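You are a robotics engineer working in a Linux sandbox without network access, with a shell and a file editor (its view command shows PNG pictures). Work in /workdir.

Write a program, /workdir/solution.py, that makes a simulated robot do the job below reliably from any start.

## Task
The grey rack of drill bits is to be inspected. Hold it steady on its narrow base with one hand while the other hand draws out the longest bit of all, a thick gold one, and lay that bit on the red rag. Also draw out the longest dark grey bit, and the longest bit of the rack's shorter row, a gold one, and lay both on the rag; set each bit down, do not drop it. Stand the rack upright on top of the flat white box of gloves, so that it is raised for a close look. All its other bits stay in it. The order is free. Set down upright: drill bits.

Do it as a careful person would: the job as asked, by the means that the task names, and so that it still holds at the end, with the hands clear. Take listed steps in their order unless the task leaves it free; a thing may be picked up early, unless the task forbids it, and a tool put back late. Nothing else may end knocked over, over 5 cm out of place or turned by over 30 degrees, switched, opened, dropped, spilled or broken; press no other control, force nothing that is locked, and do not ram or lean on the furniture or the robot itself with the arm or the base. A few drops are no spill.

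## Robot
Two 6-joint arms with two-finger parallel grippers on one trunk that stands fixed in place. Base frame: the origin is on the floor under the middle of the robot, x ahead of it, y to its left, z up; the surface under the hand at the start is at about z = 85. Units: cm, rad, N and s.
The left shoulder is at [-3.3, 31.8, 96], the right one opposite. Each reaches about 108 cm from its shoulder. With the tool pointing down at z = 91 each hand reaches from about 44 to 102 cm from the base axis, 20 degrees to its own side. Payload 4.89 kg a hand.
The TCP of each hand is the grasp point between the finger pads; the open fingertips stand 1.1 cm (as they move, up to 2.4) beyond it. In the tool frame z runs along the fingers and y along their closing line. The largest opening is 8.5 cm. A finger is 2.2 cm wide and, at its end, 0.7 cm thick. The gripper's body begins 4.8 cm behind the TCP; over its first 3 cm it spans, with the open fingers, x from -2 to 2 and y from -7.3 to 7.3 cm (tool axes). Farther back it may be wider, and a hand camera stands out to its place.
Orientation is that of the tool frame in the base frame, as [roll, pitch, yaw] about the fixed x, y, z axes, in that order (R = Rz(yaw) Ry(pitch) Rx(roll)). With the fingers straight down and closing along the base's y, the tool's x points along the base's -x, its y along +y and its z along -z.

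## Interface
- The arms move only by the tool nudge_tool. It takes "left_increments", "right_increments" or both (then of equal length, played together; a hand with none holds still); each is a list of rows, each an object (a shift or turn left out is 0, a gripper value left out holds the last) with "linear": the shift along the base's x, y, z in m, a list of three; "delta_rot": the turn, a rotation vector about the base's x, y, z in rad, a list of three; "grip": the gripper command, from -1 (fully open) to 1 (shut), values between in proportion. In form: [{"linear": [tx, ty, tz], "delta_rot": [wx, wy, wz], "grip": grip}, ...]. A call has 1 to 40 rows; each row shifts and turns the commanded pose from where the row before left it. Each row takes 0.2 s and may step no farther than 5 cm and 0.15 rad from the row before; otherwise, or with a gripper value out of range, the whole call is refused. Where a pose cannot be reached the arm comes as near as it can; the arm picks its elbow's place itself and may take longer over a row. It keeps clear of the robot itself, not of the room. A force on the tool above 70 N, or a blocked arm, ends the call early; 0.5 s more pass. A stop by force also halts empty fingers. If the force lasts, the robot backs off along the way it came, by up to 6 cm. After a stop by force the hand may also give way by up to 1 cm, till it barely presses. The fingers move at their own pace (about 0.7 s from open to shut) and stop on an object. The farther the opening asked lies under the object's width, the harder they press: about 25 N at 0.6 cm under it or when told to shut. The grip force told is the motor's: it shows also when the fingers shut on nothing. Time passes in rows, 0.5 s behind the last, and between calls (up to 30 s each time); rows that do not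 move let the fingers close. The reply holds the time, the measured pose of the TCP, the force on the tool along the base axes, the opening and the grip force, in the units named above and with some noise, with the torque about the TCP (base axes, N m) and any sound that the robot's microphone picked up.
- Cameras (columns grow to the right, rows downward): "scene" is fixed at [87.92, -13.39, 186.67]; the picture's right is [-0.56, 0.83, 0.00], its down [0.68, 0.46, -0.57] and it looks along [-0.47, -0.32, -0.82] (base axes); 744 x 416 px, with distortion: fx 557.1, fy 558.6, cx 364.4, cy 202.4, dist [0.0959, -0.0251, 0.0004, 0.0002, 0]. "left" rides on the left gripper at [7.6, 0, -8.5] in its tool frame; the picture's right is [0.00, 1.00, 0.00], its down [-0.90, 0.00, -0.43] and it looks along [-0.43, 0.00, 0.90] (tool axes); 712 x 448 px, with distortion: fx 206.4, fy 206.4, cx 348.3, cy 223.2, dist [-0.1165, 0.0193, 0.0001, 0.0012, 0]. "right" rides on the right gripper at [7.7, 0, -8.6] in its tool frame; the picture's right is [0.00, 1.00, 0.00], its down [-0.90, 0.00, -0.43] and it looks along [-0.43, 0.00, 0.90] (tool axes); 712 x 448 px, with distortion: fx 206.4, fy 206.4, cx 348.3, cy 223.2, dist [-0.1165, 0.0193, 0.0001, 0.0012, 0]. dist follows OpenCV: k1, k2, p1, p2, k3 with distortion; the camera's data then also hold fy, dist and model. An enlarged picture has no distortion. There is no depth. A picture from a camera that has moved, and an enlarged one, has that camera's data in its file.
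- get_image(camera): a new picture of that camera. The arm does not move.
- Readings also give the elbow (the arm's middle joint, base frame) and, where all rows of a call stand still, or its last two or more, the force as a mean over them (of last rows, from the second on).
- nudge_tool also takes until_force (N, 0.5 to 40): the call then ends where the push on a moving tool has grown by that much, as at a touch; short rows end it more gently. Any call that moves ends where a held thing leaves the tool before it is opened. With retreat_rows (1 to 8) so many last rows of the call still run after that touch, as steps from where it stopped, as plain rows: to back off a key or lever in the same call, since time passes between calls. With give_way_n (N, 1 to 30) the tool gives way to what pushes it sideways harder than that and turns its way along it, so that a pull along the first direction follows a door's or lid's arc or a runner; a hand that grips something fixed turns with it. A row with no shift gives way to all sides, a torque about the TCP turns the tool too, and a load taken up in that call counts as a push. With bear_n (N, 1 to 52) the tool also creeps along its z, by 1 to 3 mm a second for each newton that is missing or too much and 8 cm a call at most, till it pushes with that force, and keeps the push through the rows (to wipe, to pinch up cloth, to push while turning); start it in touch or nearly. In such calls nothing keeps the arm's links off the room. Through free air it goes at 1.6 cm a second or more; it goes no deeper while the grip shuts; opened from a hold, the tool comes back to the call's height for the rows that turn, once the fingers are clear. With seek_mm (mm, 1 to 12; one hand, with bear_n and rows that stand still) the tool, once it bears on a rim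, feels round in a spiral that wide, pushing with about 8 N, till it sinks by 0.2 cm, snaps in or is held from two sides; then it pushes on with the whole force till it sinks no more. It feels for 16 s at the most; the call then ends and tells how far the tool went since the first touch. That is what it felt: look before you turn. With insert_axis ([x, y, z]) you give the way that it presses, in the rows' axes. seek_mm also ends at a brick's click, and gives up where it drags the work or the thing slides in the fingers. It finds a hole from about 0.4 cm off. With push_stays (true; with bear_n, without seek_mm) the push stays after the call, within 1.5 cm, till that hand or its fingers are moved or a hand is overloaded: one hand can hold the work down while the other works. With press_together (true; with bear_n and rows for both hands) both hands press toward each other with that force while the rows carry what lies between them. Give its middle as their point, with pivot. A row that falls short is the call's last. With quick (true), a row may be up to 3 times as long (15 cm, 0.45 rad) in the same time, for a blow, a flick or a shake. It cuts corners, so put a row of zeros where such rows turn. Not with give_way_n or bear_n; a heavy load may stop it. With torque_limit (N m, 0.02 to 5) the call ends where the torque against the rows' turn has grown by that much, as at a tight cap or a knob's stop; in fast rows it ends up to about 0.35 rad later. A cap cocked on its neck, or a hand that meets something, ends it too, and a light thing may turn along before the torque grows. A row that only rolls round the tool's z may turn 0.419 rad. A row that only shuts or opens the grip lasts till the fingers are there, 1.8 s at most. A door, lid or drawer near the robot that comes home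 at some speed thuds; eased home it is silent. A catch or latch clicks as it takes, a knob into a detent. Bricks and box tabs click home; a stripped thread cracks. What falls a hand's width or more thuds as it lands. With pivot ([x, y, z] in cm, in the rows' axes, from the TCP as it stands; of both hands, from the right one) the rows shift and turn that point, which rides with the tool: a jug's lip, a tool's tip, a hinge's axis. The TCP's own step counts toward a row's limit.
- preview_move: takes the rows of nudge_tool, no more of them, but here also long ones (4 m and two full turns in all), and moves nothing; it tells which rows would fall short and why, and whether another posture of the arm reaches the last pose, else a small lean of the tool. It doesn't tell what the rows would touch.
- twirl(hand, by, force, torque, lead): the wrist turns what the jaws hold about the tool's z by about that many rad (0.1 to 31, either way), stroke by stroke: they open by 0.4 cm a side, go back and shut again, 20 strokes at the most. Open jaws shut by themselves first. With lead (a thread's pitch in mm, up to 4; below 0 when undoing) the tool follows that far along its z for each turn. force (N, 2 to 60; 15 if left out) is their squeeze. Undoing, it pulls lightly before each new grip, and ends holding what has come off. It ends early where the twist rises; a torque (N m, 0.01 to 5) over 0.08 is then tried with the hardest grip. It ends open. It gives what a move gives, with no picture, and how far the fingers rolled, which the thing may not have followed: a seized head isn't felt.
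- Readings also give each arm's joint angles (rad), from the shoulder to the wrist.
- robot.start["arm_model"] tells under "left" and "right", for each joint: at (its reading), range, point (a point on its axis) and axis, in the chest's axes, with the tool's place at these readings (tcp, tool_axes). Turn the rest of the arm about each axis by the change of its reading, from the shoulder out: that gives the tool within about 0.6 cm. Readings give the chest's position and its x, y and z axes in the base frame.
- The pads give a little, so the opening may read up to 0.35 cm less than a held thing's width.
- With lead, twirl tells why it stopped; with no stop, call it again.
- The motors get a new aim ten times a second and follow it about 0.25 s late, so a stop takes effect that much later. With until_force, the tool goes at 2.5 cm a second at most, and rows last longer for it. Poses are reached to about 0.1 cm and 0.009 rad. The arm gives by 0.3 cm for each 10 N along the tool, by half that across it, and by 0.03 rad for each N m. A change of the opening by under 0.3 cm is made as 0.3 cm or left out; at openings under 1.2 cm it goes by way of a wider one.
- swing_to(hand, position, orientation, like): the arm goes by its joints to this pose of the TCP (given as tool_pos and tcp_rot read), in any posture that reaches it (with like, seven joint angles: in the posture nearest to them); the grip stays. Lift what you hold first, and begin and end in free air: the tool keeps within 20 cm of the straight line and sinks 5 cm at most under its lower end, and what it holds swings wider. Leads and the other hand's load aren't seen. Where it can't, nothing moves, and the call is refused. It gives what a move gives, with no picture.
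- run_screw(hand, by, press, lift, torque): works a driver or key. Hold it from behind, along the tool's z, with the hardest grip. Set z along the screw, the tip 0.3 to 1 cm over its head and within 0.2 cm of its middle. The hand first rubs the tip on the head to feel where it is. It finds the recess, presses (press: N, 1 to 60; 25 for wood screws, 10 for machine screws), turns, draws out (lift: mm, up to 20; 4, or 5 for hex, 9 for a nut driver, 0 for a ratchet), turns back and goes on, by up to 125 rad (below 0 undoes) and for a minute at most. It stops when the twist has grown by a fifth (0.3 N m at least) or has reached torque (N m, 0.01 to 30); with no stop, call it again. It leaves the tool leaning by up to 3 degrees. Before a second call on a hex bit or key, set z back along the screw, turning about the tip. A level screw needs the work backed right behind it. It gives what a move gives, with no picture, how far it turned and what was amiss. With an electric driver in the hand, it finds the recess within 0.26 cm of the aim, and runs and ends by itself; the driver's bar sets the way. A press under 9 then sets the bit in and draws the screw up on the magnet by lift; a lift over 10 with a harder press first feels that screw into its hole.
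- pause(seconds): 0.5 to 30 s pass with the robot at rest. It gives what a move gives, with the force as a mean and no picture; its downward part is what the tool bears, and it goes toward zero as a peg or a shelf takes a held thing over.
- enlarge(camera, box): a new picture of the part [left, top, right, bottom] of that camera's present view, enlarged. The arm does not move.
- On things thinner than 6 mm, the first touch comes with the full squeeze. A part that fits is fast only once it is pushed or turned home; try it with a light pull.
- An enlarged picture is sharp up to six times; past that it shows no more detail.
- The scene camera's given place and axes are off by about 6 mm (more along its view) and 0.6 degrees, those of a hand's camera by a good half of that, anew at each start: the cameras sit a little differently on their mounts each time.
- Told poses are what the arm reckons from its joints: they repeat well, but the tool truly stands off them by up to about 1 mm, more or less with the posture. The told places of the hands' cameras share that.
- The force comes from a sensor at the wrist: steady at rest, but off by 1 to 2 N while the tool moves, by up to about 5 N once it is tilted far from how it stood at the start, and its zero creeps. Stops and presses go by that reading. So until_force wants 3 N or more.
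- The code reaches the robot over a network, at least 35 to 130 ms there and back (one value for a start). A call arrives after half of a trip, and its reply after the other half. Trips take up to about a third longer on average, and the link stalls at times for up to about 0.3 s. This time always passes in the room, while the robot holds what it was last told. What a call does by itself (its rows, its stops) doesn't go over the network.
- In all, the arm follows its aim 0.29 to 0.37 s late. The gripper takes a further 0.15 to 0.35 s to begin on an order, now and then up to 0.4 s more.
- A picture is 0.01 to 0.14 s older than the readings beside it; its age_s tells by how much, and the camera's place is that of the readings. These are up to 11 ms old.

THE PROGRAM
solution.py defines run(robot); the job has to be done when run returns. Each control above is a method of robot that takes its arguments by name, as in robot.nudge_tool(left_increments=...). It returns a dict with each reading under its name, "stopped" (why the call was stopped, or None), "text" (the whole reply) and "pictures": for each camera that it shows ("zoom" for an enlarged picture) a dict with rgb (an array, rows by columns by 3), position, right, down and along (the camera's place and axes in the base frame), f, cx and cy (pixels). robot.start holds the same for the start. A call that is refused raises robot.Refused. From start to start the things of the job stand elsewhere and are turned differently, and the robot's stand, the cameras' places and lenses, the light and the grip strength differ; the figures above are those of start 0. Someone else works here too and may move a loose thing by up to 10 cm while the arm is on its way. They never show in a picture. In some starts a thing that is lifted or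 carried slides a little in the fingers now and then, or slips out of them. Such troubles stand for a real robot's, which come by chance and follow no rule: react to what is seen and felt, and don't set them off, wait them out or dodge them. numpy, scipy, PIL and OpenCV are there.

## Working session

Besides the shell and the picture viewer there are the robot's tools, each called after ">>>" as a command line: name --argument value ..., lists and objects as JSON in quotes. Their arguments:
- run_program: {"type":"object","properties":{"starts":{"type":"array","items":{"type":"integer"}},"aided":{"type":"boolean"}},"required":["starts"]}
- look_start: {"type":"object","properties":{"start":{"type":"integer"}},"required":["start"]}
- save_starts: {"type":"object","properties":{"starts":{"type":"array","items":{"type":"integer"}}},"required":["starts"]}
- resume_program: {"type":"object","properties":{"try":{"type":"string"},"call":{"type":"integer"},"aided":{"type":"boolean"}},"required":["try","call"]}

Start 0 reads:
t: 0.0
left_tool_pos: [38.36, -6.03, 120.49]
left_tcp_rot: [-3.141, 0.0, -3.141]
left_force: [0.0, 0.0, 0.0]
left_wrist_torque: [0.0, 0.0, 0.0]
left_grip_width: 8.53
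left_gripper_force: 0.1
left_joint angles: [0.744, 0.183, 0.0, 1.211, 1.395, 1.571, 0.744]
left_elbow: [11.21, 36.29, 137.77]
right_tool_pos: [43.86, -49.48, 114.48]
right_tcp_rot: [3.142, 0.0, 3.14]
right_force: [0.0, 0.0, 0.0]
right_wrist_torque: [0.0, 0.0, 0.0]
right_grip_width: 8.53
right_gripper_force: 0.0
right_joint angles: [-0.55, -0.309, 0.0, 1.824, 1.515, 1.571, -0.548]
right_elbow: [-4.69, -34.6, 136.51]
chest position: [0.01, -0.0, 96.01]
chest axes: [[1.0, -0.0002, 0.0], [0.0002, 1.0, 0.0], [0.0, 0.0, 1.0]]
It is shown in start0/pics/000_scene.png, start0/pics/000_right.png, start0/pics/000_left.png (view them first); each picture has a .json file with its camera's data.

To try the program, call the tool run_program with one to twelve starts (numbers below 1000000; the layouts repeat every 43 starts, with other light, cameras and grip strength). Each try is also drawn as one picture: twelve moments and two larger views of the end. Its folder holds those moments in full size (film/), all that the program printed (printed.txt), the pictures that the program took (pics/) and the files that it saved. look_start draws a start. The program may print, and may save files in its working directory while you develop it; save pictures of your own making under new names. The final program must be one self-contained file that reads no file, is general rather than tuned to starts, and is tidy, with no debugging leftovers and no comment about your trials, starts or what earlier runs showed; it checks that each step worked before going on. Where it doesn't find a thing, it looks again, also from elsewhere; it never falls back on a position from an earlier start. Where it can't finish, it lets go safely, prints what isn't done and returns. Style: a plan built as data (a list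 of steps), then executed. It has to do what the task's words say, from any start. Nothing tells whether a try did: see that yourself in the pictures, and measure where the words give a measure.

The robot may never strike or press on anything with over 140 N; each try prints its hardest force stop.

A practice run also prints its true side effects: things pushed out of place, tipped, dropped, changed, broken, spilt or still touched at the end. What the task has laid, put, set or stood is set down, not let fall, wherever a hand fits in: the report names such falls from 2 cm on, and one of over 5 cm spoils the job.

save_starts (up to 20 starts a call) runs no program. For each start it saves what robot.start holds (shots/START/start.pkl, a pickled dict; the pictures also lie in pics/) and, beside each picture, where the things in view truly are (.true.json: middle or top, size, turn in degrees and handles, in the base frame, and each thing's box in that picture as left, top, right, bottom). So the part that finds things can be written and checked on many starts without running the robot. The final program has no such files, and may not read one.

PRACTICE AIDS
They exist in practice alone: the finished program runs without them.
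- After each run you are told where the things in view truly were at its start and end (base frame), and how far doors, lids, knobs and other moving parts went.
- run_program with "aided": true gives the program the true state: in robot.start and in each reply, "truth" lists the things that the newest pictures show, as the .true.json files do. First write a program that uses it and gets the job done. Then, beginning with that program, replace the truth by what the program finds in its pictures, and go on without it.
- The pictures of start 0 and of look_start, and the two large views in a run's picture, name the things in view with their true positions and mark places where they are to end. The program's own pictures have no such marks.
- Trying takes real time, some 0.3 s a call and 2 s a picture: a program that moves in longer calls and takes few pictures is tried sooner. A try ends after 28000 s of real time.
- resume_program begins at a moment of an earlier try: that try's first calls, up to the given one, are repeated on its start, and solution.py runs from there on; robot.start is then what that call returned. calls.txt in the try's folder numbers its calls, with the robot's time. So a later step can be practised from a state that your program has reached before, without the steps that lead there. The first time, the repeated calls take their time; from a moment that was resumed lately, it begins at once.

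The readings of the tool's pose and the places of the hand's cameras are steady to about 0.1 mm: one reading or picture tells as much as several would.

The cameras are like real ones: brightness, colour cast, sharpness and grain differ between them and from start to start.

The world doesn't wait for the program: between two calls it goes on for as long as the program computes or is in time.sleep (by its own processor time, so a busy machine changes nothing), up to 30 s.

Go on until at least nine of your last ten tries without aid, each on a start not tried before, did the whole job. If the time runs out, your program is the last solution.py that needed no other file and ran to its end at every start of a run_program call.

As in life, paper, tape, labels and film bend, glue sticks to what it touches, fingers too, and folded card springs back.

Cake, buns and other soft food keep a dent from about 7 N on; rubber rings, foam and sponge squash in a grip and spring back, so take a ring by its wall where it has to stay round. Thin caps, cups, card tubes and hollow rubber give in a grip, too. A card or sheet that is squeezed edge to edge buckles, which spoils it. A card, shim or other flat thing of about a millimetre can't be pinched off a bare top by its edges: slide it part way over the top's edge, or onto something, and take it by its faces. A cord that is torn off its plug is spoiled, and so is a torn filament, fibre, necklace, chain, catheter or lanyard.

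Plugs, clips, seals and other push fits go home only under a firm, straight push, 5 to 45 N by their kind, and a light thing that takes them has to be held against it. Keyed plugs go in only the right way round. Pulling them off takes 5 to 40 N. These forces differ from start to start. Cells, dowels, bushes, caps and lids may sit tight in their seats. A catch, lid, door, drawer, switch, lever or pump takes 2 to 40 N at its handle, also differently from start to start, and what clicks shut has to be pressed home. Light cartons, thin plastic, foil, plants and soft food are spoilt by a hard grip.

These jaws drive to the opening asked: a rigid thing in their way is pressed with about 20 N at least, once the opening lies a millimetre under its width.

```bash
cd /workdir; ls -laR . | head -50; cat start0/pics/*.json; nproc; free -g; python3 -c "import cv2, scipy, numpy, sys; print(cv2.__version__, scipy.__version__, numpy.__version__, sys.version)"
```

```text
.:
total 16
drwxr-xr-x  4 agent agent 4096 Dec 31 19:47 .
drwxr-xr-x 22 root  root  4096 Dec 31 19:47 ..
drwxr-xr-x  2 agent agent 4096 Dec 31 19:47 pics
drwxr-xr-x  3 agent agent 4096 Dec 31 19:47 start0

./pics:
total 8
drwxr-xr-x 2 agent agent 4096 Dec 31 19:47 .
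drwxr-xr-x 4 agent agent 4096 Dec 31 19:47 ..

./start0:
total 12
drwxr-xr-x 3 agent agent 4096 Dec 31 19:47 .
drwxr-xr-x 4 agent agent 4096 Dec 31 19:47 ..
drwxr-xr-x 2 agent agent 4096 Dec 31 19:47 pics

./start0/pics:
total 1224
drwxr-xr-x 2 agent agent   4096 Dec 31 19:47 .
drwxr-xr-x 3 agent agent   4096 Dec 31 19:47 ..
-rw-r--r-- 1 agent agent    272 Jan  1  1970 000_left.json
-rw-r--r-- 1 agent agent 382731 Jan  1  1970 000_left.png
-rw-r--r-- 1 agent agent    273 Jan  1  1970 000_right.json
-rw-r--r-- 1 agent agent 372036 Jan  1  1970 000_right.png
-rw-r--r-- 1 agent agent    274 Jan  1  1970 000_scene.json
-rw-r--r-- 1 agent agent 474100 Jan  1  1970 000_scene.png
{"position": [30.8, -6.07, 129.01], "right": [0.0023, 1.0, -0.0005], "down": [0.9012, -0.0019, 0.4335], "along": [0.4335, -0.0015, -0.9012], "f": 206.4, "cx": 348.3, "cy": 223.2, "fy": 206.4, "dist": [-0.1165, 0.0193, 0.0001, 0.0012, 0], "model": "radial", "age_s": 0.048}{"position": [36.09, -49.51, 123.07], "right": [0.0024, 1.0, -0.0002], "down": [0.9018, -0.0021, 0.4321], "along": [0.4321, -0.0012, -0.9018], "f": 206.4, "cx": 348.3, "cy": 223.2, "fy": 206.4, "dist": [-0.1165, 0.0193, 0.0001, 0.0012, 0], "model": "radial", "age_s": 0.03}{"position": [87.92, -13.39, 186.67], "right": [-0.5611, 0.8277, 0.0], "down": [0.6797, 0.4608, -0.5707], "along": [-0.4723, -0.3202, -0.8212], "f": 557.1, "cx": 364.4, "cy": 202.4, "fy": 558.6, "dist": [0.0959, -0.0251, 0.0004, 0.0002, 0], "model": "radial", "age_s": 0.05}2
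               total        used        free      shared  buff/cache   available
Mem:               3           0           3           0           0           3
Swap:              0           0           0
4.12.0 1.16.1 2.3.5 3.13.15 (main, Aug  5 2026, 12:25:43) [GCC 15.3.0]
```

View /workdir/start0/pics/000_scene.png

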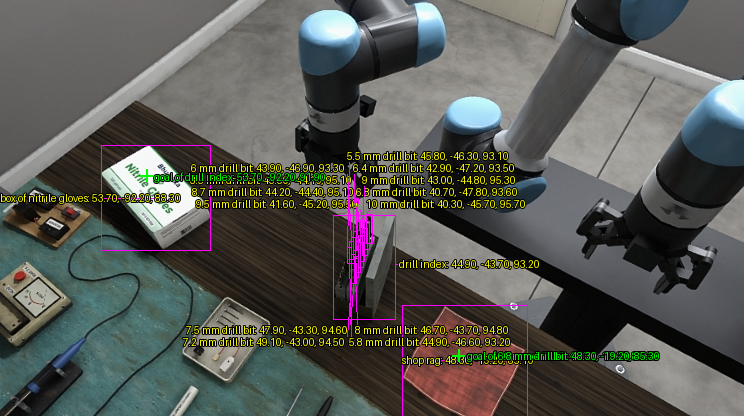

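View /workdir/start0/pics/000_right.png

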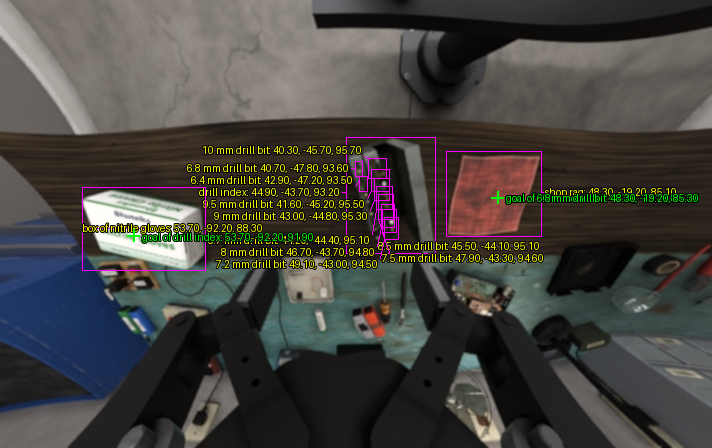

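View /workdir/start0/pics/000_left.png

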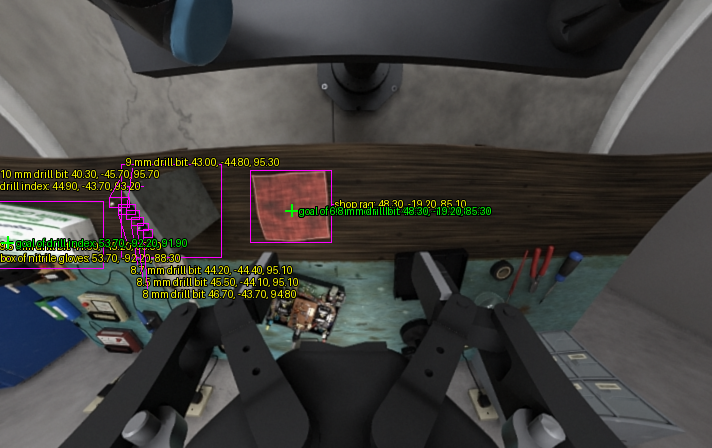

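>>> save_starts --starts '[0,1,2,3,4,5,6,7,8,9,10,11,12,13,14,15,16,17,18,19]'

```text
shots/0: start.pkl, pics/000_scene.true.json, pics/000_right.true.json, pics/000_left.true.json
shots/1: start.pkl, pics/000_scene.true.json, pics/000_right.true.json, pics/000_left.true.json
shots/2: start.pkl, pics/000_scene.true.json, pics/000_right.true.json, pics/000_left.true.json
shots/3: start.pkl, pics/000_scene.true.json, pics/000_right.true.json, pics/000_left.true.json
shots/4: start.pkl, pics/000_scene.true.json, pics/000_right.true.json, pics/000_left.true.json
shots/5: start.pkl, pics/000_scene.true.json, pics/000_right.true.json, pics/000_left.true.json
shots/6: start.pkl, pics/000_scene.true.json, pics/000_right.true.json, pics/000_left.true.json
shots/7: start.pkl, pics/000_scene.true.json, pics/000_right.true.json, pics/000_left.true.json
shots/8: start.pkl, pics/000_scene.true.json, pics/000_right.true.json, pics/000_left.true.json
shots/9: start.pkl, pics/000_scene.true.json, pics/000_right.true.json, pics/000_left.true.json
shots/10: start.pkl, pics/000_scene.true.json, pics/000_right.true.json, pics/000_left.true.json
shots/11: start.pkl, pics/000_scene.true.json, pics/000_right.true.json, pics/000_left.true.json
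shots/12: start.pkl, pics/000_scene.true.json, pics/000_right.true.json, pics/000_left.true.json
shots/13: start.pkl, pics/000_scene.true.json, pics/000_right.true.json, pics/000_left.true.json
shots/14: start.pkl, pics/000_scene.true.json, pics/000_right.true.json, pics/000_left.true.json
shots/15: start.pkl, pics/000_scene.true.json, pics/000_right.true.json, pics/000_left.true.json
shots/16: start.pkl, pics/000_scene.true.json, pics/000_right.true.json, pics/000_left.true.json
shots/17: start.pkl, pics/000_scene.true.json, pics/000_right.true.json, pics/000_left.true.json
shots/18: start.pkl, pics/000_scene.true.json, pics/000_right.true.json, pics/000_left.true.json
shots/19: start.pkl, pics/000_scene.true.json, pics/000_right.true.json, pics/000_left.true.json
```

```bash
cd /workdir; ls shots/0 shots/0/pics; cat shots/0/pics/000_scene.true.json; echo; python3 -c "
import pickle
d=pickle.load(open('shots/0/start.pkl','rb'))
for k,v in d.items():
    if k=='pictures':
        for c,p in v.items(): print(c,{a:(b if a!='rgb' else b.shape) for a,b in p.items()})
    else: print(k,repr(v))
"
```

```text
shots/0:
pics
start.pkl

shots/0/pics:
000_left.json
000_left.png
000_left.true.json
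000_right.json
000_right.png
000_right.true.json
000_scene.json
000_scene.png
000_scene.true.json
{"time_s": 0.0, "things": [{"name": "drill index", "centre": [44.9, -43.7, 93.2], "size": [13.6, 8.2, 16.5], "yaw": 17.0, "tilt": 0, "foot_top_z": [85.0, 101.5], "box": [333, 215, 395, 319]}, {"name": "10 mm drill bit", "centre": [40.3, -45.7, 95.7], "size": [1.0, 1.0, 13.8], "yaw": 101.0, "tilt": 0, "foot_top_z": [88.8, 102.6], "box": [366, 214, 372, 243]}, {"name": "shop rag", "centre": [48.3, -19.2, 85.1], "corners": [[56.7, -27.2, 85.1], [56.1, -10.5, 85.2], [39.4, -11.0, 85.1], [40.0, -27.7, 85.2]], "top_z": 85.2, "own_corners": [[39.4, -11.0, 85.1], [40.0, -27.7, 85.2], [56.7, -27.2, 85.1], [56.1, -10.5, 85.2]], "lies_open": 1.0, "box": [402, 305, 527, 418]}, {"name": "9.5 mm drill bit", "centre": [41.6, -45.2, 95.5], "size": [1.0, 1.0, 13.4], "yaw": 138.0, "tilt": 0, "foot_top_z": [88.8, 102.2], "box": [364, 221, 369, 249]}, {"name": "6.8 mm drill bit", "centre": [40.7, -47.8, 93.6], "size": [0.7, 0.7, 11.0], "yaw": 17.0, "tilt": 0, "foot_top_z": [88.1, 99.1], "box": [356, 220, 360, 241]}, {"name": "box of nitrile gloves", "centre": [53.7, -92.2, 88.3], "size": [21.5, 12.2, 6.6], "yaw": 77.0, "tilt": 0, "foot_top_z": [85.0, 91.6], "box": [101, 145, 210, 250]}, {"name": "9 mm drill bit", "centre": [43.0, -44.8, 95.3], "size": [0.9, 0.9, 12.9], "yaw": 175.0, "tilt": 0, "foot_top_z": [88.8, 101.7], "box": [362, 228, 367, 255]}, {"name": "8.7 mm drill bit", "centre": [44.2, -44.4, 95.1], "size": [0.9, 0.9, 12.7], "yaw": -148.0, "tilt": 0, "foot_top_z": [88.8, 101.5], "box": [360, 235, 364, 261]}, {"name": "8.5 mm drill bit", "centre": [45.5, -44.1, 95.1], "size": [0.8, 0.8, 12.5], "yaw": -111.0, "tilt": 0, "foot_top_z": [88.8, 101.3], "box": [358, 242, 363, 267]}, {"name":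 "8 mm drill bit", "centre": [46.7, -43.7, 94.8], "size": [0.8, 0.8, 12.1], "yaw": -74.0, "tilt": 0, "foot_top_z": [88.8, 100.9], "box": [355, 249, 360, 272]}, {"name": "7.5 mm drill bit", "centre": [47.9, -43.3, 94.6], "size": [0.8, 0.8, 11.6], "yaw": -37.0, "tilt": 0, "foot_top_z": [88.8, 100.4], "box": [354, 256, 358, 277]}, {"name": "6.4 mm drill bit", "centre": [42.9, -47.2, 93.5], "size": [0.6, 0.6, 10.7], "yaw": 91.0, "tilt": 0, "foot_top_z": [88.1, 98.8], "box": [353, 231, 356, 250]}, {"name": "6 mm drill bit", "centre": [43.9, -46.9, 93.3], "size": [0.6, 0.6, 10.4], "yaw": 128.0, "tilt": 0, "foot_top_z": [88.1, 98.5], "box": [351, 237, 355, 254]}, {"name": "5.8 mm drill bit", "centre": [44.9, -46.6, 93.2], "size": [0.6, 0.6, 10.2], "yaw": 165.0, "tilt": 0, "foot_top_z": [88.1, 98.3], "box": [349, 241, 353, 259]}, {"name": "7.2 mm drill bit", "centre": [49.1, -43.0, 94.5], "size": [0.7, 0.7, 11.4], "yaw": 0.0, "tilt": 0, "foot_top_z": [88.8, 100.2], "box": [351, 263, 356, 283]}, {"name": "5.5 mm drill bit", "centre": [45.8, -46.3, 93.1], "size": [0.6, 0.6, 9.9], "yaw": -158.0, "tilt": 0, "foot_top_z": [88.1, 98.0], "box": [347, 247, 351, 263]}]}
stopped None
text 't: 0.0\nleft_tool_pos: [38.36, -6.03, 120.49]\nleft_tcp_rot: [-3.141, 0.0, -3.141]\nleft_force: [0.0, 0.0, 0.0]\nleft_wrist_torque: [0.0, 0.0, 0.0]\nleft_grip_width: 8.53\nleft_gripper_force: 0.1\nleft_joint angles: [0.744, 0.183, 0.0, 1.211, 1.395, 1.571, 0.744]\nleft_elbow: [11.21, 36.29, 137.77]\nright_tool_pos: [43.86, -49.48, 114.48]\nright_tcp_rot: [3.142, 0.0, 3.14]\nright_force: [0.0, 0.0, 0.0]\nright_wrist_torque: [0.0, 0.0, 0.0]\nright_grip_width: 8.53\nright_gripper_force: 0.0\nright_joint angles: [-0.55, -0.309, 0.0, 1.824, 1.515, 1.571, -0.548]\nright_elbow: [-4.69, -34.6, 136.51]\nchest position: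 [0.01, -0.0, 96.01]\nchest axes: [[1.0, -0.0002, 0.0], [0.0002, 1.0, 0.0], [0.0, 0.0, 1.0]]'
t 0.0
left_tool_pos [38.36, -6.03, 120.49]
left_tcp_rot [-3.141, 0.0, -3.141]
left_force [0.0, 0.0, 0.0]
left_wrist_torque [0.0, 0.0, 0.0]
left_grip_width 8.53
left_gripper_force 0.1
left_joint angles [0.744, 0.183, 0.0, 1.211, 1.395, 1.571, 0.744]
left_elbow [11.21, 36.29, 137.77]
right_tool_pos [43.86, -49.48, 114.48]
right_tcp_rot [3.142, 0.0, 3.14]
right_force [0.0, 0.0, 0.0]
right_wrist_torque [0.0, 0.0, 0.0]
right_grip_width 8.53
right_gripper_force 0.0
right_joint angles [-0.55, -0.309, 0.0, 1.824, 1.515, 1.571, -0.548]
right_elbow [-4.69, -34.6, 136.51]
chest position [0.01, -0.0, 96.01]
chest axes [[1.0, -0.0002, 0.0], [0.0002, 1.0, 0.0], [0.0, 0.0, 1.0]]
scene {'position': array([ 87.92, -13.39, 186.67]), 'right': array([-0.5611,  0.8277,  0.    ]), 'down': array([ 0.6797,  0.4608, -0.5707]), 'along': array([-0.4723, -0.3202, -0.8212]), 'f': 557.1, 'cx': 364.4, 'cy': 202.4, 'fy': 558.6, 'dist': array([ 0.0959, -0.0251,  0.0004,  0.0002,  0.    ]), 'model': 'radial', 'age_s': 0.05, 'rgb': (416, 744, 3)}
right {'position': array([ 36.09, -49.51, 123.07]), 'right': array([ 2.4e-03,  1.0e+00, -2.0e-04]), 'down': array([ 0.9018, -0.0021,  0.4321]), 'along': array([ 0.4321, -0.0012, -0.9018]), 'f': 206.4, 'cx': 348.3, 'cy': 223.2, 'fy': 206.4, 'dist': array([-1.165e-01,  1.930e-02,  1.000e-04,  1.200e-03,  0.000e+00]), 'model': 'radial', 'age_s': 0.03, 'rgb': (448, 712, 3)}
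left {'position': array([ 30.8 ,  -6.07, 129.01]), 'right': array([ 2.3e-03,  1.0e+00, -5.0e-04]), 'down': array([ 0.9012, -0.0019,  0.4335]), 'along': array([ 0.4335, -0.0015, -0.9012]), 'f': 206.4, 'cx': 348.3, 'cy': 223.2, 'fy': 206.4, 'dist': array([-1.165e-01,  1.930e-02,  1.000e-04,  1.200e-03,  0.000e+00]), 'model': 'radial', 'age_s': 0.048, 'rgb': (448, 712, 3)}
arm_model {'left': {'at': [0.74421, 0.18256, 0.0, 1.21126, 1.39487, 1.57097, 0.74368], 'range': [[-2.96706, 2.96706], [-1.65806, 1.95477], [0.0, 0.0], [0.03491, 2.86234], [-1.15192, 4.76475], [-2.96706, 2.96706], [-3.05433, 3.05433]], 'point': [[6.0, 42.0, 0.0], [-3.35, 31.85, 0.0], [-3.35, 31.85, 0.0], [11.2, 36.26, 41.79], [39.58, 10.12, 48.69], [30.98, 0.78, 48.69], [38.35, -6.0, 38.71]], 'axis': [[0.0, 0.0, -1.0], [0.6774, 0.7356, 0.0], [0.0, 0.0, 0.0], [0.6774, 0.7356, 0.0], [-0.6774, -0.7356, 0.0], [0.7356, -0.6774, 0.001], [-0.0009, 0.0006, 1.0]], 'slides': [False, False, False, False, False, False, False], 'tcp': [38.36, -6.01, 24.5], 'tool_axes': [[-1.0, 0.0006, -0.0009], [0.0006, 1.0, -0.0006], [0.0009, -0.0006, -1.0]]}, 'right': {'at': [-0.54926, -0.30945, 0.0, 1.82457, 1.51477, 1.5708, -0.54838], 'range': [[-2.96706, 2.96706], [-1.65806, 1.95477], [0.0, 0.0], [0.03491, 2.86234], [-1.15192, 4.76475], [-2.96706, 2.96706], [-3.05433, 3.05433]], 'point': [[6.0, -42.0, 0.0], [13.2, -30.23, 0.0], [13.2, -30.23, 0.0], [-4.67, -34.65, 40.48], [28.71, -55.08, 42.66], [35.34, -44.25, 42.66], [43.86, -49.46, 32.66]], 'axis': [[0.0, 0.0, 1.0], [0.522, 0.8529, 0.0], [0.0, 0.0, 0.0], [0.522, 0.8529, 0.0], [-0.522, -0.8529, 0.0], [-0.8529, 0.522, 0.0004], [-0.0003, 0.0002, -1.0]], 'slides': [False, False, False, False, False, False, False], 'tcp': [43.86, -49.46, 18.46], 'tool_axes': [[-1.0, 0.0008, 0.0003],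 [0.0008, 1.0, 0.0002], [-0.0003, 0.0002, -1.0]]}}
```

>>> save_starts --starts '[20,21,22,23,24,25,26,27,28,29,30,31,32,33,34,35,36,37,38,39]'

```text
shots/20: start.pkl, pics/000_scene.true.json, pics/000_right.true.json, pics/000_left.true.json
shots/21: start.pkl, pics/000_scene.true.json, pics/000_right.true.json, pics/000_left.true.json
shots/22: start.pkl, pics/000_scene.true.json, pics/000_right.true.json, pics/000_left.true.json
shots/23: start.pkl, pics/000_scene.true.json, pics/000_right.true.json, pics/000_left.true.json
shots/24: start.pkl, pics/000_scene.true.json, pics/000_right.true.json, pics/000_left.true.json
shots/25: start.pkl, pics/000_scene.true.json, pics/000_right.true.json, pics/000_left.true.json
shots/26: start.pkl, pics/000_scene.true.json, pics/000_right.true.json, pics/000_left.true.json
shots/27: start.pkl, pics/000_scene.true.json, pics/000_right.true.json, pics/000_left.true.json
shots/28: start.pkl, pics/000_scene.true.json, pics/000_right.true.json, pics/000_left.true.json
shots/29: start.pkl, pics/000_scene.true.json, pics/000_right.true.json, pics/000_left.true.json
shots/30: start.pkl, pics/000_scene.true.json, pics/000_right.true.json, pics/000_left.true.json
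shots/31: start.pkl, pics/000_scene.true.json, pics/000_right.true.json, pics/000_left.true.json
shots/32: start.pkl, pics/000_scene.true.json, pics/000_right.true.json, pics/000_left.true.json
shots/33: start.pkl, pics/000_scene.true.json, pics/000_right.true.json, pics/000_left.true.json
shots/34: start.pkl, pics/000_scene.true.json, pics/000_right.true.json, pics/000_left.true.json
shots/35: start.pkl, pics/000_scene.true.json, pics/000_right.true.json, pics/000_left.true.json
shots/36: start.pkl, pics/000_scene.true.json, pics/000_right.true.json, pics/000_left.true.json
shots/37: start.pkl, pics/000_scene.true.json, pics/000_right.true.json, pics/000_left.true.json
shots/38: start.pkl, pics/000_scene.true.json, pics/000_right.true.json, pics/000_left.true.json
shots/39: start.pkl, pics/000_scene.true.json, pics/000_right.true.json, pics/000_left.true.json
```

View /workdir/shots/0/pics/000_scene.png

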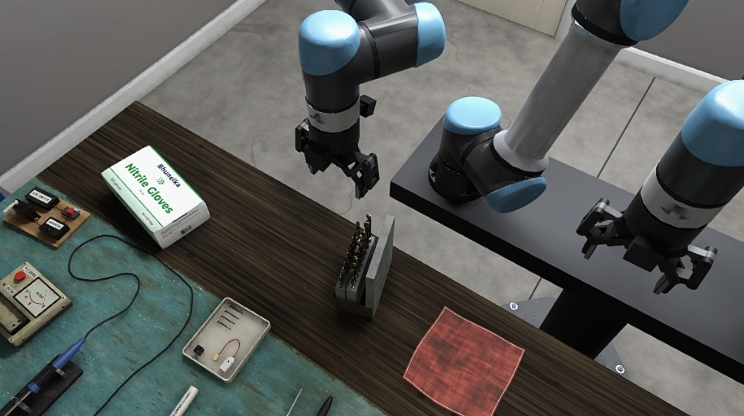

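>>> save_starts --starts '[40,41,42,43,44,45,86,87]'

```text
shots/40: start.pkl, pics/000_scene.true.json, pics/000_right.true.json, pics/000_left.true.json
shots/41: start.pkl, pics/000_scene.true.json, pics/000_right.true.json, pics/000_left.true.json
shots/42: start.pkl, pics/000_scene.true.json, pics/000_right.true.json, pics/000_left.true.json
shots/43: start.pkl, pics/000_scene.true.json, pics/000_right.true.json, pics/000_left.true.json
shots/44: start.pkl, pics/000_scene.true.json, pics/000_right.true.json, pics/000_left.true.json
shots/45: start.pkl, pics/000_scene.true.json, pics/000_right.true.json, pics/000_left.true.json
shots/86: start.pkl, pics/000_scene.true.json, pics/000_right.true.json, pics/000_left.true.json
shots/87: start.pkl, pics/000_scene.true.json, pics/000_right.true.json, pics/000_left.true.json
```

```bash
cd /workdir; mkdir -p dev; cat > dev/common.py <<'E'
import pickle, json, glob, os, numpy as np, cv2
def load(s):
    d=pickle.load(open(f'/workdir/shots/{s}/start.pkl','rb'))
    T={}
    for c in ('scene','left','right'):
        for t in json.load(open(f'/workdir/shots/{s}/pics/000_{c}.true.json'))['things']:
            T.setdefault(t['name'],t)
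    return d,T
def starts():
    return sorted(int(os.path.basename(p)) for p in glob.glob('/workdir/shots/*'))
E
cd dev; python3 -c "
from common import *
for s in starts():
    d,T=load(s)
    r=T.get('drill index');b=T.get('box of nitrile gloves');g=T.get('shop rag')
    print(s,'rack',r and (r['centre'],r['size'],r['yaw']),'box',b and (b['centre'],b['size'],b['yaw']),'rag',g and g['centre'],len(T),'L',d['left_tool_pos'],'R',d['right_tool_pos'], d['pictures']['scene']['position'])
"
```

```text
0 rack ([44.9, -43.7, 93.2], [13.6, 8.2, 16.5], 17.0) box ([53.7, -92.2, 88.3], [21.5, 12.2, 6.6], 77.0) rag [48.3, -19.2, 85.1] 16 L [38.36, -6.03, 120.49] R [43.86, -49.48, 114.48] [ 87.92 -13.39 186.67]
1 rack ([45.0, -60.2, 93.2], [13.6, 8.2, 16.5], -32.0) box ([55.0, -88.0, 88.3], [21.5, 12.2, 6.6], -145.0) rag [53.3, -24.2, 85.1] 16 L [38.66, -3.05, 119.35] R [38.72, -47.39, 118.5] [-13.75 -52.3  184.15]
2 rack ([58.3, -35.0, 93.2], [13.6, 8.2, 16.5], -96.0) box ([51.3, -82.1, 88.3], [21.5, 12.2, 6.6], 115.0) rag [53.3, -14.2, 85.1] 16 L [38.72, -2.88, 118.55] R [34.03, -52.26, 119.76] [ 82.71  -1.56 180.68]
3 rack ([45.8, -43.1, 93.2], [13.6, 8.2, 16.5], -121.0) box ([47.1, -81.4, 88.3], [21.5, 12.2, 6.6], 79.0) rag [43.3, -14.2, 85.1] 16 L [38.32, -6.15, 116.45] R [42.02, -54.11, 114.63] [ 94.     2.39 169.08]
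4 rack ([46.6, -49.1, 93.2], [13.6, 8.2, 16.5], -22.0) box ([48.5, -67.3, 88.3], [21.5, 12.2, 6.6], 165.0) rag [48.3, -19.2, 85.1] 16 L [38.75, -0.6, 118.69] R [43.75, -57.81, 116.48] [ 42.86  13.29 177.27]
5 rack ([46.6, -44.7, 93.2], [13.6, 8.2, 16.5], 60.0) box ([48.7, -62.6, 88.3], [21.5, 12.2, 6.6], 167.0) rag [48.3, -19.2, 85.1] 16 L [38.7, -2.82, 120.63] R [55.09, -58.96, 114.74] [ 89.93  -7.07 170.44]
6 rack ([56.6, -42.3, 93.2], [13.6, 8.2, 16.5], -151.0) box ([43.4, -78.9, 88.3], [21.5, 12.2, 6.6], -22.0) rag [48.3, -19.2, 85.1] 16 L [38.78, -2.29, 118.24] R [33.92, -50.91, 116.45] [ 43.33   9.08 178.46]
7 rack ([50.3, -40.5, 93.2], [13.6, 8.2, 16.5], -152.0) box ([50.5, -88.6, 88.3], [21.5, 12.2, 6.6], -29.0) rag [48.3, -19.2, 85.1] 16 L [38.17, -6.99, 120.67] R [35.01, -53.91, 121.3] [ 54.52  90.28 202.58]
8 rack ([53.2, -44.6, 93.2], [13.6, 8.2, 16.5], -24.0) box ([38.9, -63.4, 88.3], [21.5, 12.2, 6.6], 33.0) rag [43.3, -19.2, 85.1] 16 L [47.37, -2.93, 114.56] R [40.89, -43.72, 117.51] [  18.2  -101.33  157.39]
9 rack ([44.1, -42.6, 93.2], [13.6, 8.2, 16.5], 51.0) box ([44.8, -70.1, 88.3], [21.5, 12.2, 6.6], -68.0) rag [48.3, -19.2, 85.1] 16 L [38.78, -1.93, 120.54] R [40.09, -59.31, 121.21] [-31.3  -91.73 131.02]
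10 rack ([45.7, -38.2, 93.2], [13.6, 8.2, 16.5], 158.0) box ([43.5, -65.1, 88.3], [21.5, 12.2, 6.6], 154.0) rag [48.3, -14.2, 85.1] 16 L [38.6, -3.93, 124.24] R [27.24, -38.83, 122.55] [ 77.59  23.05 205.87]
11 rack ([48.9, -38.8, 93.2], [13.6, 8.2, 16.5], -105.0) box ([47.1, -92.9, 88.3], [21.5, 12.2, 6.6], 78.0) rag [43.3, -19.2, 85.1] 16 L [38.27, -6.47, 114.76] R [40.76, -44.85, 119.38] [ 46.44  12.55 178.94]
12 rack ([54.1, -34.1, 93.2], [13.6, 8.2, 16.5], -97.0) box ([43.9, -69.3, 88.3], [21.5, 12.2, 6.6], -19.0) rag [48.3, -14.2, 85.1] 16 L [47.21, -5.07, 117.22] R [39.54, -51.34, 120.42] [ 75.22   2.86 174.91]
13 rack ([39.8, -36.7, 93.2], [13.6, 8.2, 16.5], 81.0) box ([44.7, -76.8, 88.3], [21.5, 12.2, 6.6], -172.0) rag [43.3, -14.2, 85.1] 16 L [38.86, -0.52, 122.43] R [47.14, -56.61, 115.83] [ 64.05  22.6  169.32]
14 rack ([45.7, -39.9, 93.2], [13.6, 8.2, 16.5], 103.0) box ([49.2, -63.9, 88.3], [21.5, 12.2, 6.6], 90.0) rag [48.3, -19.2, 85.1] 16 L [47.06, -6.08, 118.37] R [46.05, -50.6, 124.24] [ 93.39 -35.41 172.83]
15 rack ([43.3, -55.8, 93.2], [13.6, 8.2, 16.5], 26.0) box ([38.2, -88.6, 88.3], [21.5, 12.2, 6.6], -71.0) rag [43.3, -24.2, 85.1] 16 L [38.68, -2.66, 121.24] R [39.96, -53.92, 119.56] [   6.79 -151.81  184.9 ]
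16 rack ([48.4, -43.5, 93.2], [13.6, 8.2, 16.5], -157.0) box ([49.1, -85.8, 88.3], [21.5, 12.2, 6.6], -97.0) rag [48.3, -19.2, 85.1] 16 L [38.28, -6.4, 119.63] R [47.53, -52.34, 113.83] [-16.91 -89.51 168.43]
17 rack ([49.5, -57.5, 93.2], [13.6, 8.2, 16.5], 99.0) box ([50.8, -85.8, 88.3], [21.5, 12.2, 6.6], 7.0) rag [48.3, -14.2, 85.1] 16 L [38.79, -0.71, 117.97] R [44.46, -57.2, 122.09] [ 98.05  15.84 161.78]
18 rack ([57.6, -41.8, 93.2], [13.6, 8.2, 16.5], -83.0) box ([43.2, -80.8, 88.3], [21.5, 12.2, 6.6], 54.0) rag [48.3, -19.2, 85.1] 16 L [47.38, -0.91, 116.98] R [39.37, -53.16, 120.85] [ 65.62  15.3  171.85]
19 rack ([41.5, -52.9, 93.2], [13.6, 8.2, 16.5], 23.0) box ([43.4, -73.7, 88.3], [21.5, 12.2, 6.6], 172.0) rag [43.3, -24.2, 85.1] 16 L [47.31, -3.15, 118.08] R [34.03, -44.58, 123.22] [ 63.75 -19.49 187.65]
20 rack ([53.7, -34.7, 93.2], [13.6, 8.2, 16.5], -68.0) box ([48.5, -70.0, 88.3], [21.5, 12.2, 6.6], 103.0) rag [48.3, -14.2, 85.1] 16 L [38.73, -1.9, 118.6] R [49.23, -50.76, 119.95] [-15.24 -81.09 159.42]
21 rack ([38.3, -56.3, 93.2], [13.6, 8.2, 16.5], 170.0) box ([43.2, -86.4, 88.3], [21.5, 12.2, 6.6], -137.0) rag [43.3, -24.2, 85.1] 16 L [38.52, -4.2, 121.08] R [15.59, -79.61, 122.45] [ 61.65  29.82 206.56]
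22 rack ([45.6, -43.6, 93.2], [13.6, 8.2, 16.5], -117.0) box ([46.2, -82.5, 88.3], [21.5, 12.2, 6.6], -56.0) rag [48.3, -14.2, 85.1] 16 L [38.46, -5.35, 123.98] R [39.11, -59.89, 116.75] [ 54.36  33.52 159.4 ]
23 rack ([49.3, -55.8, 93.2], [13.6, 8.2, 16.5], -80.0) box ([41.3, -93.5, 88.3], [21.5, 12.2, 6.6], -81.0) rag [48.3, -24.2, 85.1] 16 L [47.11, -5.43, 115.16] R [42.68, -46.14, 116.24] [ -12.04 -117.54  158.84]
24 rack ([43.3, -40.8, 93.2], [13.6, 8.2, 16.5], 83.0) box ([47.1, -79.2, 88.3], [21.5, 12.2, 6.6], -126.0) rag [48.3, -14.2, 85.1] 16 L [47.34, -3.05, 115.94] R [48.24, -61.69, 123.05] [-23.42 -77.41 168.2 ]
25 rack ([54.0, -38.1, 93.2], [13.6, 8.2, 16.5], -70.0) box ([45.2, -64.4, 88.3], [21.5, 12.2, 6.6], 53.0) rag [48.3, -19.2, 85.1] 16 L [38.84, -0.2, 120.79] R [49.08, -55.54, 116.17] [ -24.96 -100.14  186.82]
26 rack ([47.6, -51.3, 93.2], [13.6, 8.2, 16.5], -147.0) box ([57.5, -86.6, 88.3], [21.5, 12.2, 6.6], -120.0) rag [53.3, -19.2, 85.1] 16 L [38.42, -5.61, 123.3] R [38.63, -47.26, 123.22] [-31.49 -57.65 162.09]
27 rack ([43.3, -45.3, 93.2], [13.6, 8.2, 16.5], -59.0) box ([42.4, -73.1, 88.3], [21.5, 12.2, 6.6], -48.0) rag [43.3, -14.2, 85.1] 16 L [38.35, -5.72, 117.58] R [37.28, -48.6, 115.11] [ 85.72 -85.48 172.39]
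28 rack ([56.5, -45.7, 93.2], [13.6, 8.2, 16.5], -90.0) box ([49.6, -71.9, 88.3], [21.5, 12.2, 6.6], 178.0) rag [48.3, -24.2, 85.1] 16 L [38.32, -6.34, 111.68] R [40.18, -48.06, 118.32] [ 77.34  -3.47 174.92]
29 rack ([56.7, -39.4, 93.2], [13.6, 8.2, 16.5], -174.0) box ([44.2, -68.1, 88.3], [21.5, 12.2, 6.6], -38.0) rag [48.3, -19.2, 85.1] 16 L [47.42, -0.6, 116.18] R [47.42, -58.18, 116.78] [ 89.59 -17.93 177.26]
30 rack ([44.6, -44.8, 93.2], [13.6, 8.2, 16.5], 24.0) box ([39.9, -94.6, 88.3], [21.5, 12.2, 6.6], -47.0) rag [43.3, -24.2, 85.1] 16 L [38.19, -6.79, 111.74] R [49.16, -60.25, 118.18] [  97.   -103.3   168.79]
31 rack ([41.3, -52.4, 93.2], [13.6, 8.2, 16.5], -172.0) box ([49.9, -87.1, 88.3], [21.5, 12.2, 6.6], 62.0) rag [48.3, -19.2, 85.1] 16 L [38.35, -5.91, 118.69] R [31.01, -78.28, 114.78] [ 83.91  12.97 168.65]
32 rack ([41.2, -43.4, 93.2], [13.6, 8.2, 16.5], -44.0) box ([48.0, -81.1, 88.3], [21.5, 12.2, 6.6], -154.0) rag [48.3, -14.2, 85.1] 16 L [38.81, -1.08, 124.1] R [37.0, -54.81, 118.52] [ 61.03  21.78 174.64]
33 rack ([51.4, -39.0, 93.2], [13.6, 8.2, 16.5], 1.0) box ([59.1, -80.7, 88.3], [21.5, 12.2, 6.6], 98.0) rag [53.3, -19.2, 85.1] 16 L [38.28, -6.33, 111.69] R [47.71, -52.26, 116.15] [104.08 -80.2  173.74]
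34 rack ([43.1, -37.1, 93.2], [13.6, 8.2, 16.5], -163.0) box ([43.0, -71.0, 88.3], [21.5, 12.2, 6.6], 179.0) rag [48.3, -14.2, 85.1] 16 L [38.58, -3.88, 122.1] R [46.34, -52.84, 120.17] [ 92.34  48.76 175.14]
35 rack ([42.6, -33.5, 93.2], [13.6, 8.2, 16.5], 166.0) box ([46.2, -81.1, 88.3], [21.5, 12.2, 6.6], -107.0) rag [48.3, -14.2, 85.1] 16 L [38.64, -2.85, 124.53] R [42.82, -44.76, 117.07] [ -1.71  -5.73 151.27]
36 rack ([45.6, -44.6, 93.2], [13.6, 8.2, 16.5], 130.0) box ([38.2, -86.2, 88.3], [21.5, 12.2, 6.6], -106.0) rag [43.3, -14.2, 85.1] 16 L [38.83, -1.26, 120.77] R [47.08, -59.7, 116.81] [ -3.77  -6.03 149.31]
37 rack ([43.1, -59.2, 93.2], [13.6, 8.2, 16.5], 28.0) box ([39.0, -91.0, 88.3], [21.5, 12.2, 6.6], -40.0) rag [43.3, -19.2, 85.1] 16 L [38.8, -0.78, 119.53] R [48.15, -49.58, 119.16] [ -14.82 -116.51  210.53]
38 rack ([38.0, -45.0, 93.2], [13.6, 8.2, 16.5], -73.0) box ([39.9, -73.9, 88.3], [21.5, 12.2, 6.6], -156.0) rag [43.3, -19.2, 85.1] 16 L [38.74, -1.51, 123.45] R [27.2, -38.87, 121.97] [ 65.53  67.02 226.95]
39 rack ([48.2, -33.9, 93.2], [13.6, 8.2, 16.5], 100.0) box ([42.7, -80.6, 88.3], [21.5, 12.2, 6.6], 152.0) rag [48.3, -14.2, 85.1] 16 L [38.56, -4.18, 119.82] R [41.37, -44.7, 116.29] [ 99.27 -29.34 177.41]
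40 rack ([49.4, -53.9, 93.2], [13.6, 8.2, 16.5], 19.0) box ([50.6, -78.3, 88.3], [21.5, 12.2, 6.6], -95.0) rag [53.3, -19.2, 85.1] 14 L [38.79, -0.81, 119.08] R [49.86, -52.4, 124.32] [-32.58 -60.1  208.21]
41 rack ([52.3, -55.8, 93.2], [13.6, 8.2, 16.5], -13.0) box ([44.9, -81.9, 88.3], [21.5, 12.2, 6.6], -90.0) rag [53.3, -24.2, 85.1] 16 L [47.43, -1.04, 113.94] R [33.32, -49.47, 118.1] [ -10.81 -116.57  133.21]
42 rack ([55.1, -31.7, 93.2], [13.6, 8.2, 16.5], 36.0) box ([43.3, -59.7, 88.3], [21.5, 12.2, 6.6], -26.0) rag [48.3, -14.2, 85.1] 16 L [38.63, -2.99, 121.1] R [44.25, -45.79, 117.52] [-23.8  -63.51 148.11]
43 rack ([44.9, -43.7, 93.2], [13.6, 8.2, 16.5], 17.0) box ([53.7, -92.2, 88.3], [21.5, 12.2, 6.6], 77.0) rag [48.3, -19.2, 85.1] 16 L [38.85, -1.24, 122.73] R [36.97, -56.9, 116.42] [  48.52 -120.39  180.22]
44 rack ([45.0, -60.2, 93.2], [13.6, 8.2, 16.5], -32.0) box ([55.0, -88.0, 88.3], [21.5, 12.2, 6.6], -145.0) rag [53.3, -24.2, 85.1] 15 L [38.18, -6.87, 120.27] R [33.39, -45.05, 122.65] [-76.81 -50.19 227.25]
45 rack ([58.3, -35.0, 93.2], [13.6, 8.2, 16.5], -96.0) box ([51.3, -82.1, 88.3], [21.5, 12.2, 6.6], 115.0) rag [53.3, -14.2, 85.1] 16 L [47.38, -2.8, 117.82] R [42.42, -53.19, 119.01] [ 83.79  39.16 195.26]
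86 rack ([44.9, -43.7, 93.2], [13.6, 8.2, 16.5], 17.0) box ([53.7, -92.2, 88.3], [21.5, 12.2, 6.6], 77.0) rag [48.3, -19.2, 85.1] 16 L [47.17, -5.19, 116.39] R [40.23, -60.67, 119.08] [ 96.93  -8.36 178.11]
87 rack ([45.0, -60.2, 93.2], [13.6, 8.2, 16.5], -32.0) box ([55.0, -88.0, 88.3], [21.5, 12.2, 6.6], -145.0) rag [53.3, -24.2, 85.1] 12 L [38.04, -7.69, 120.15] R [14.53, -78.95, 121.96] [ 37.74 -23.97 201.45]
```

```bash
cd /workdir/dev; mkdir -p out; python3 -c "
from common import *
S=starts()
for k in range(4):
    ims=[]
    for s in S[k*12:(k+1)*12]:
        d,T=load(s)
        im=cv2.resize(d['pictures']['scene']['rgb'][...,::-1],(620,347),interpolation=cv2.INTER_AREA).copy()
        cv2.putText(im,str(s),(5,25),0,0.9,(0,255,255),2)
        ims.append(im)
    cv2.imwrite(f'out/sc{k}.png',np.vstack([np.hstack(ims[i*3:i*3+3]) for i in range(4)]))
print(set(load(s)[0]['pictures']['scene']['rgb'].shape for s in S), set(load(s)[0]['pictures']['left']['rgb'].shape for s in S))
print([ (load(s)[0]['pictures']['scene']['f'], load(s)[0]['pictures']['left']['f']) for s in S])
"
```

```text
{(416, 744, 3)} {(448, 712, 3)}
[(557.1, 206.4), (557.1, 206.4), (476.7, 206.4), (557.1, 206.4), (471.1, 206.4), (557.1, 206.4), (417.4, 206.4), (557.1, 206.4), (477.2, 206.4), (557.1, 206.4), (557.1, 206.4), (392.5, 206.4), (494.0, 206.4), (517.2, 206.4), (557.1, 206.4), (557.1, 206.4), (557.1, 206.4), (533.8, 206.4), (407.1, 206.4), (557.1, 206.4), (557.1, 206.4), (557.1, 206.4), (436.4, 206.4), (527.0, 206.4), (557.1, 206.4), (557.1, 206.4), (557.1, 206.4), (400.5, 206.4), (521.3, 206.4), (557.1, 206.4), (448.0, 206.4), (482.1, 206.4), (437.0, 206.4), (438.2, 206.4), (557.1, 206.4), (279.7, 206.4), (304.3, 206.4), (557.1, 206.4), (557.1, 206.4), (557.1, 206.4), (557.1, 206.4), (557.1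, 206.4), (557.1, 206.4), (353.5, 206.4), (557.1, 206.4), (557.1, 206.4), (557.1, 206.4), (463.6, 206.4)]
```

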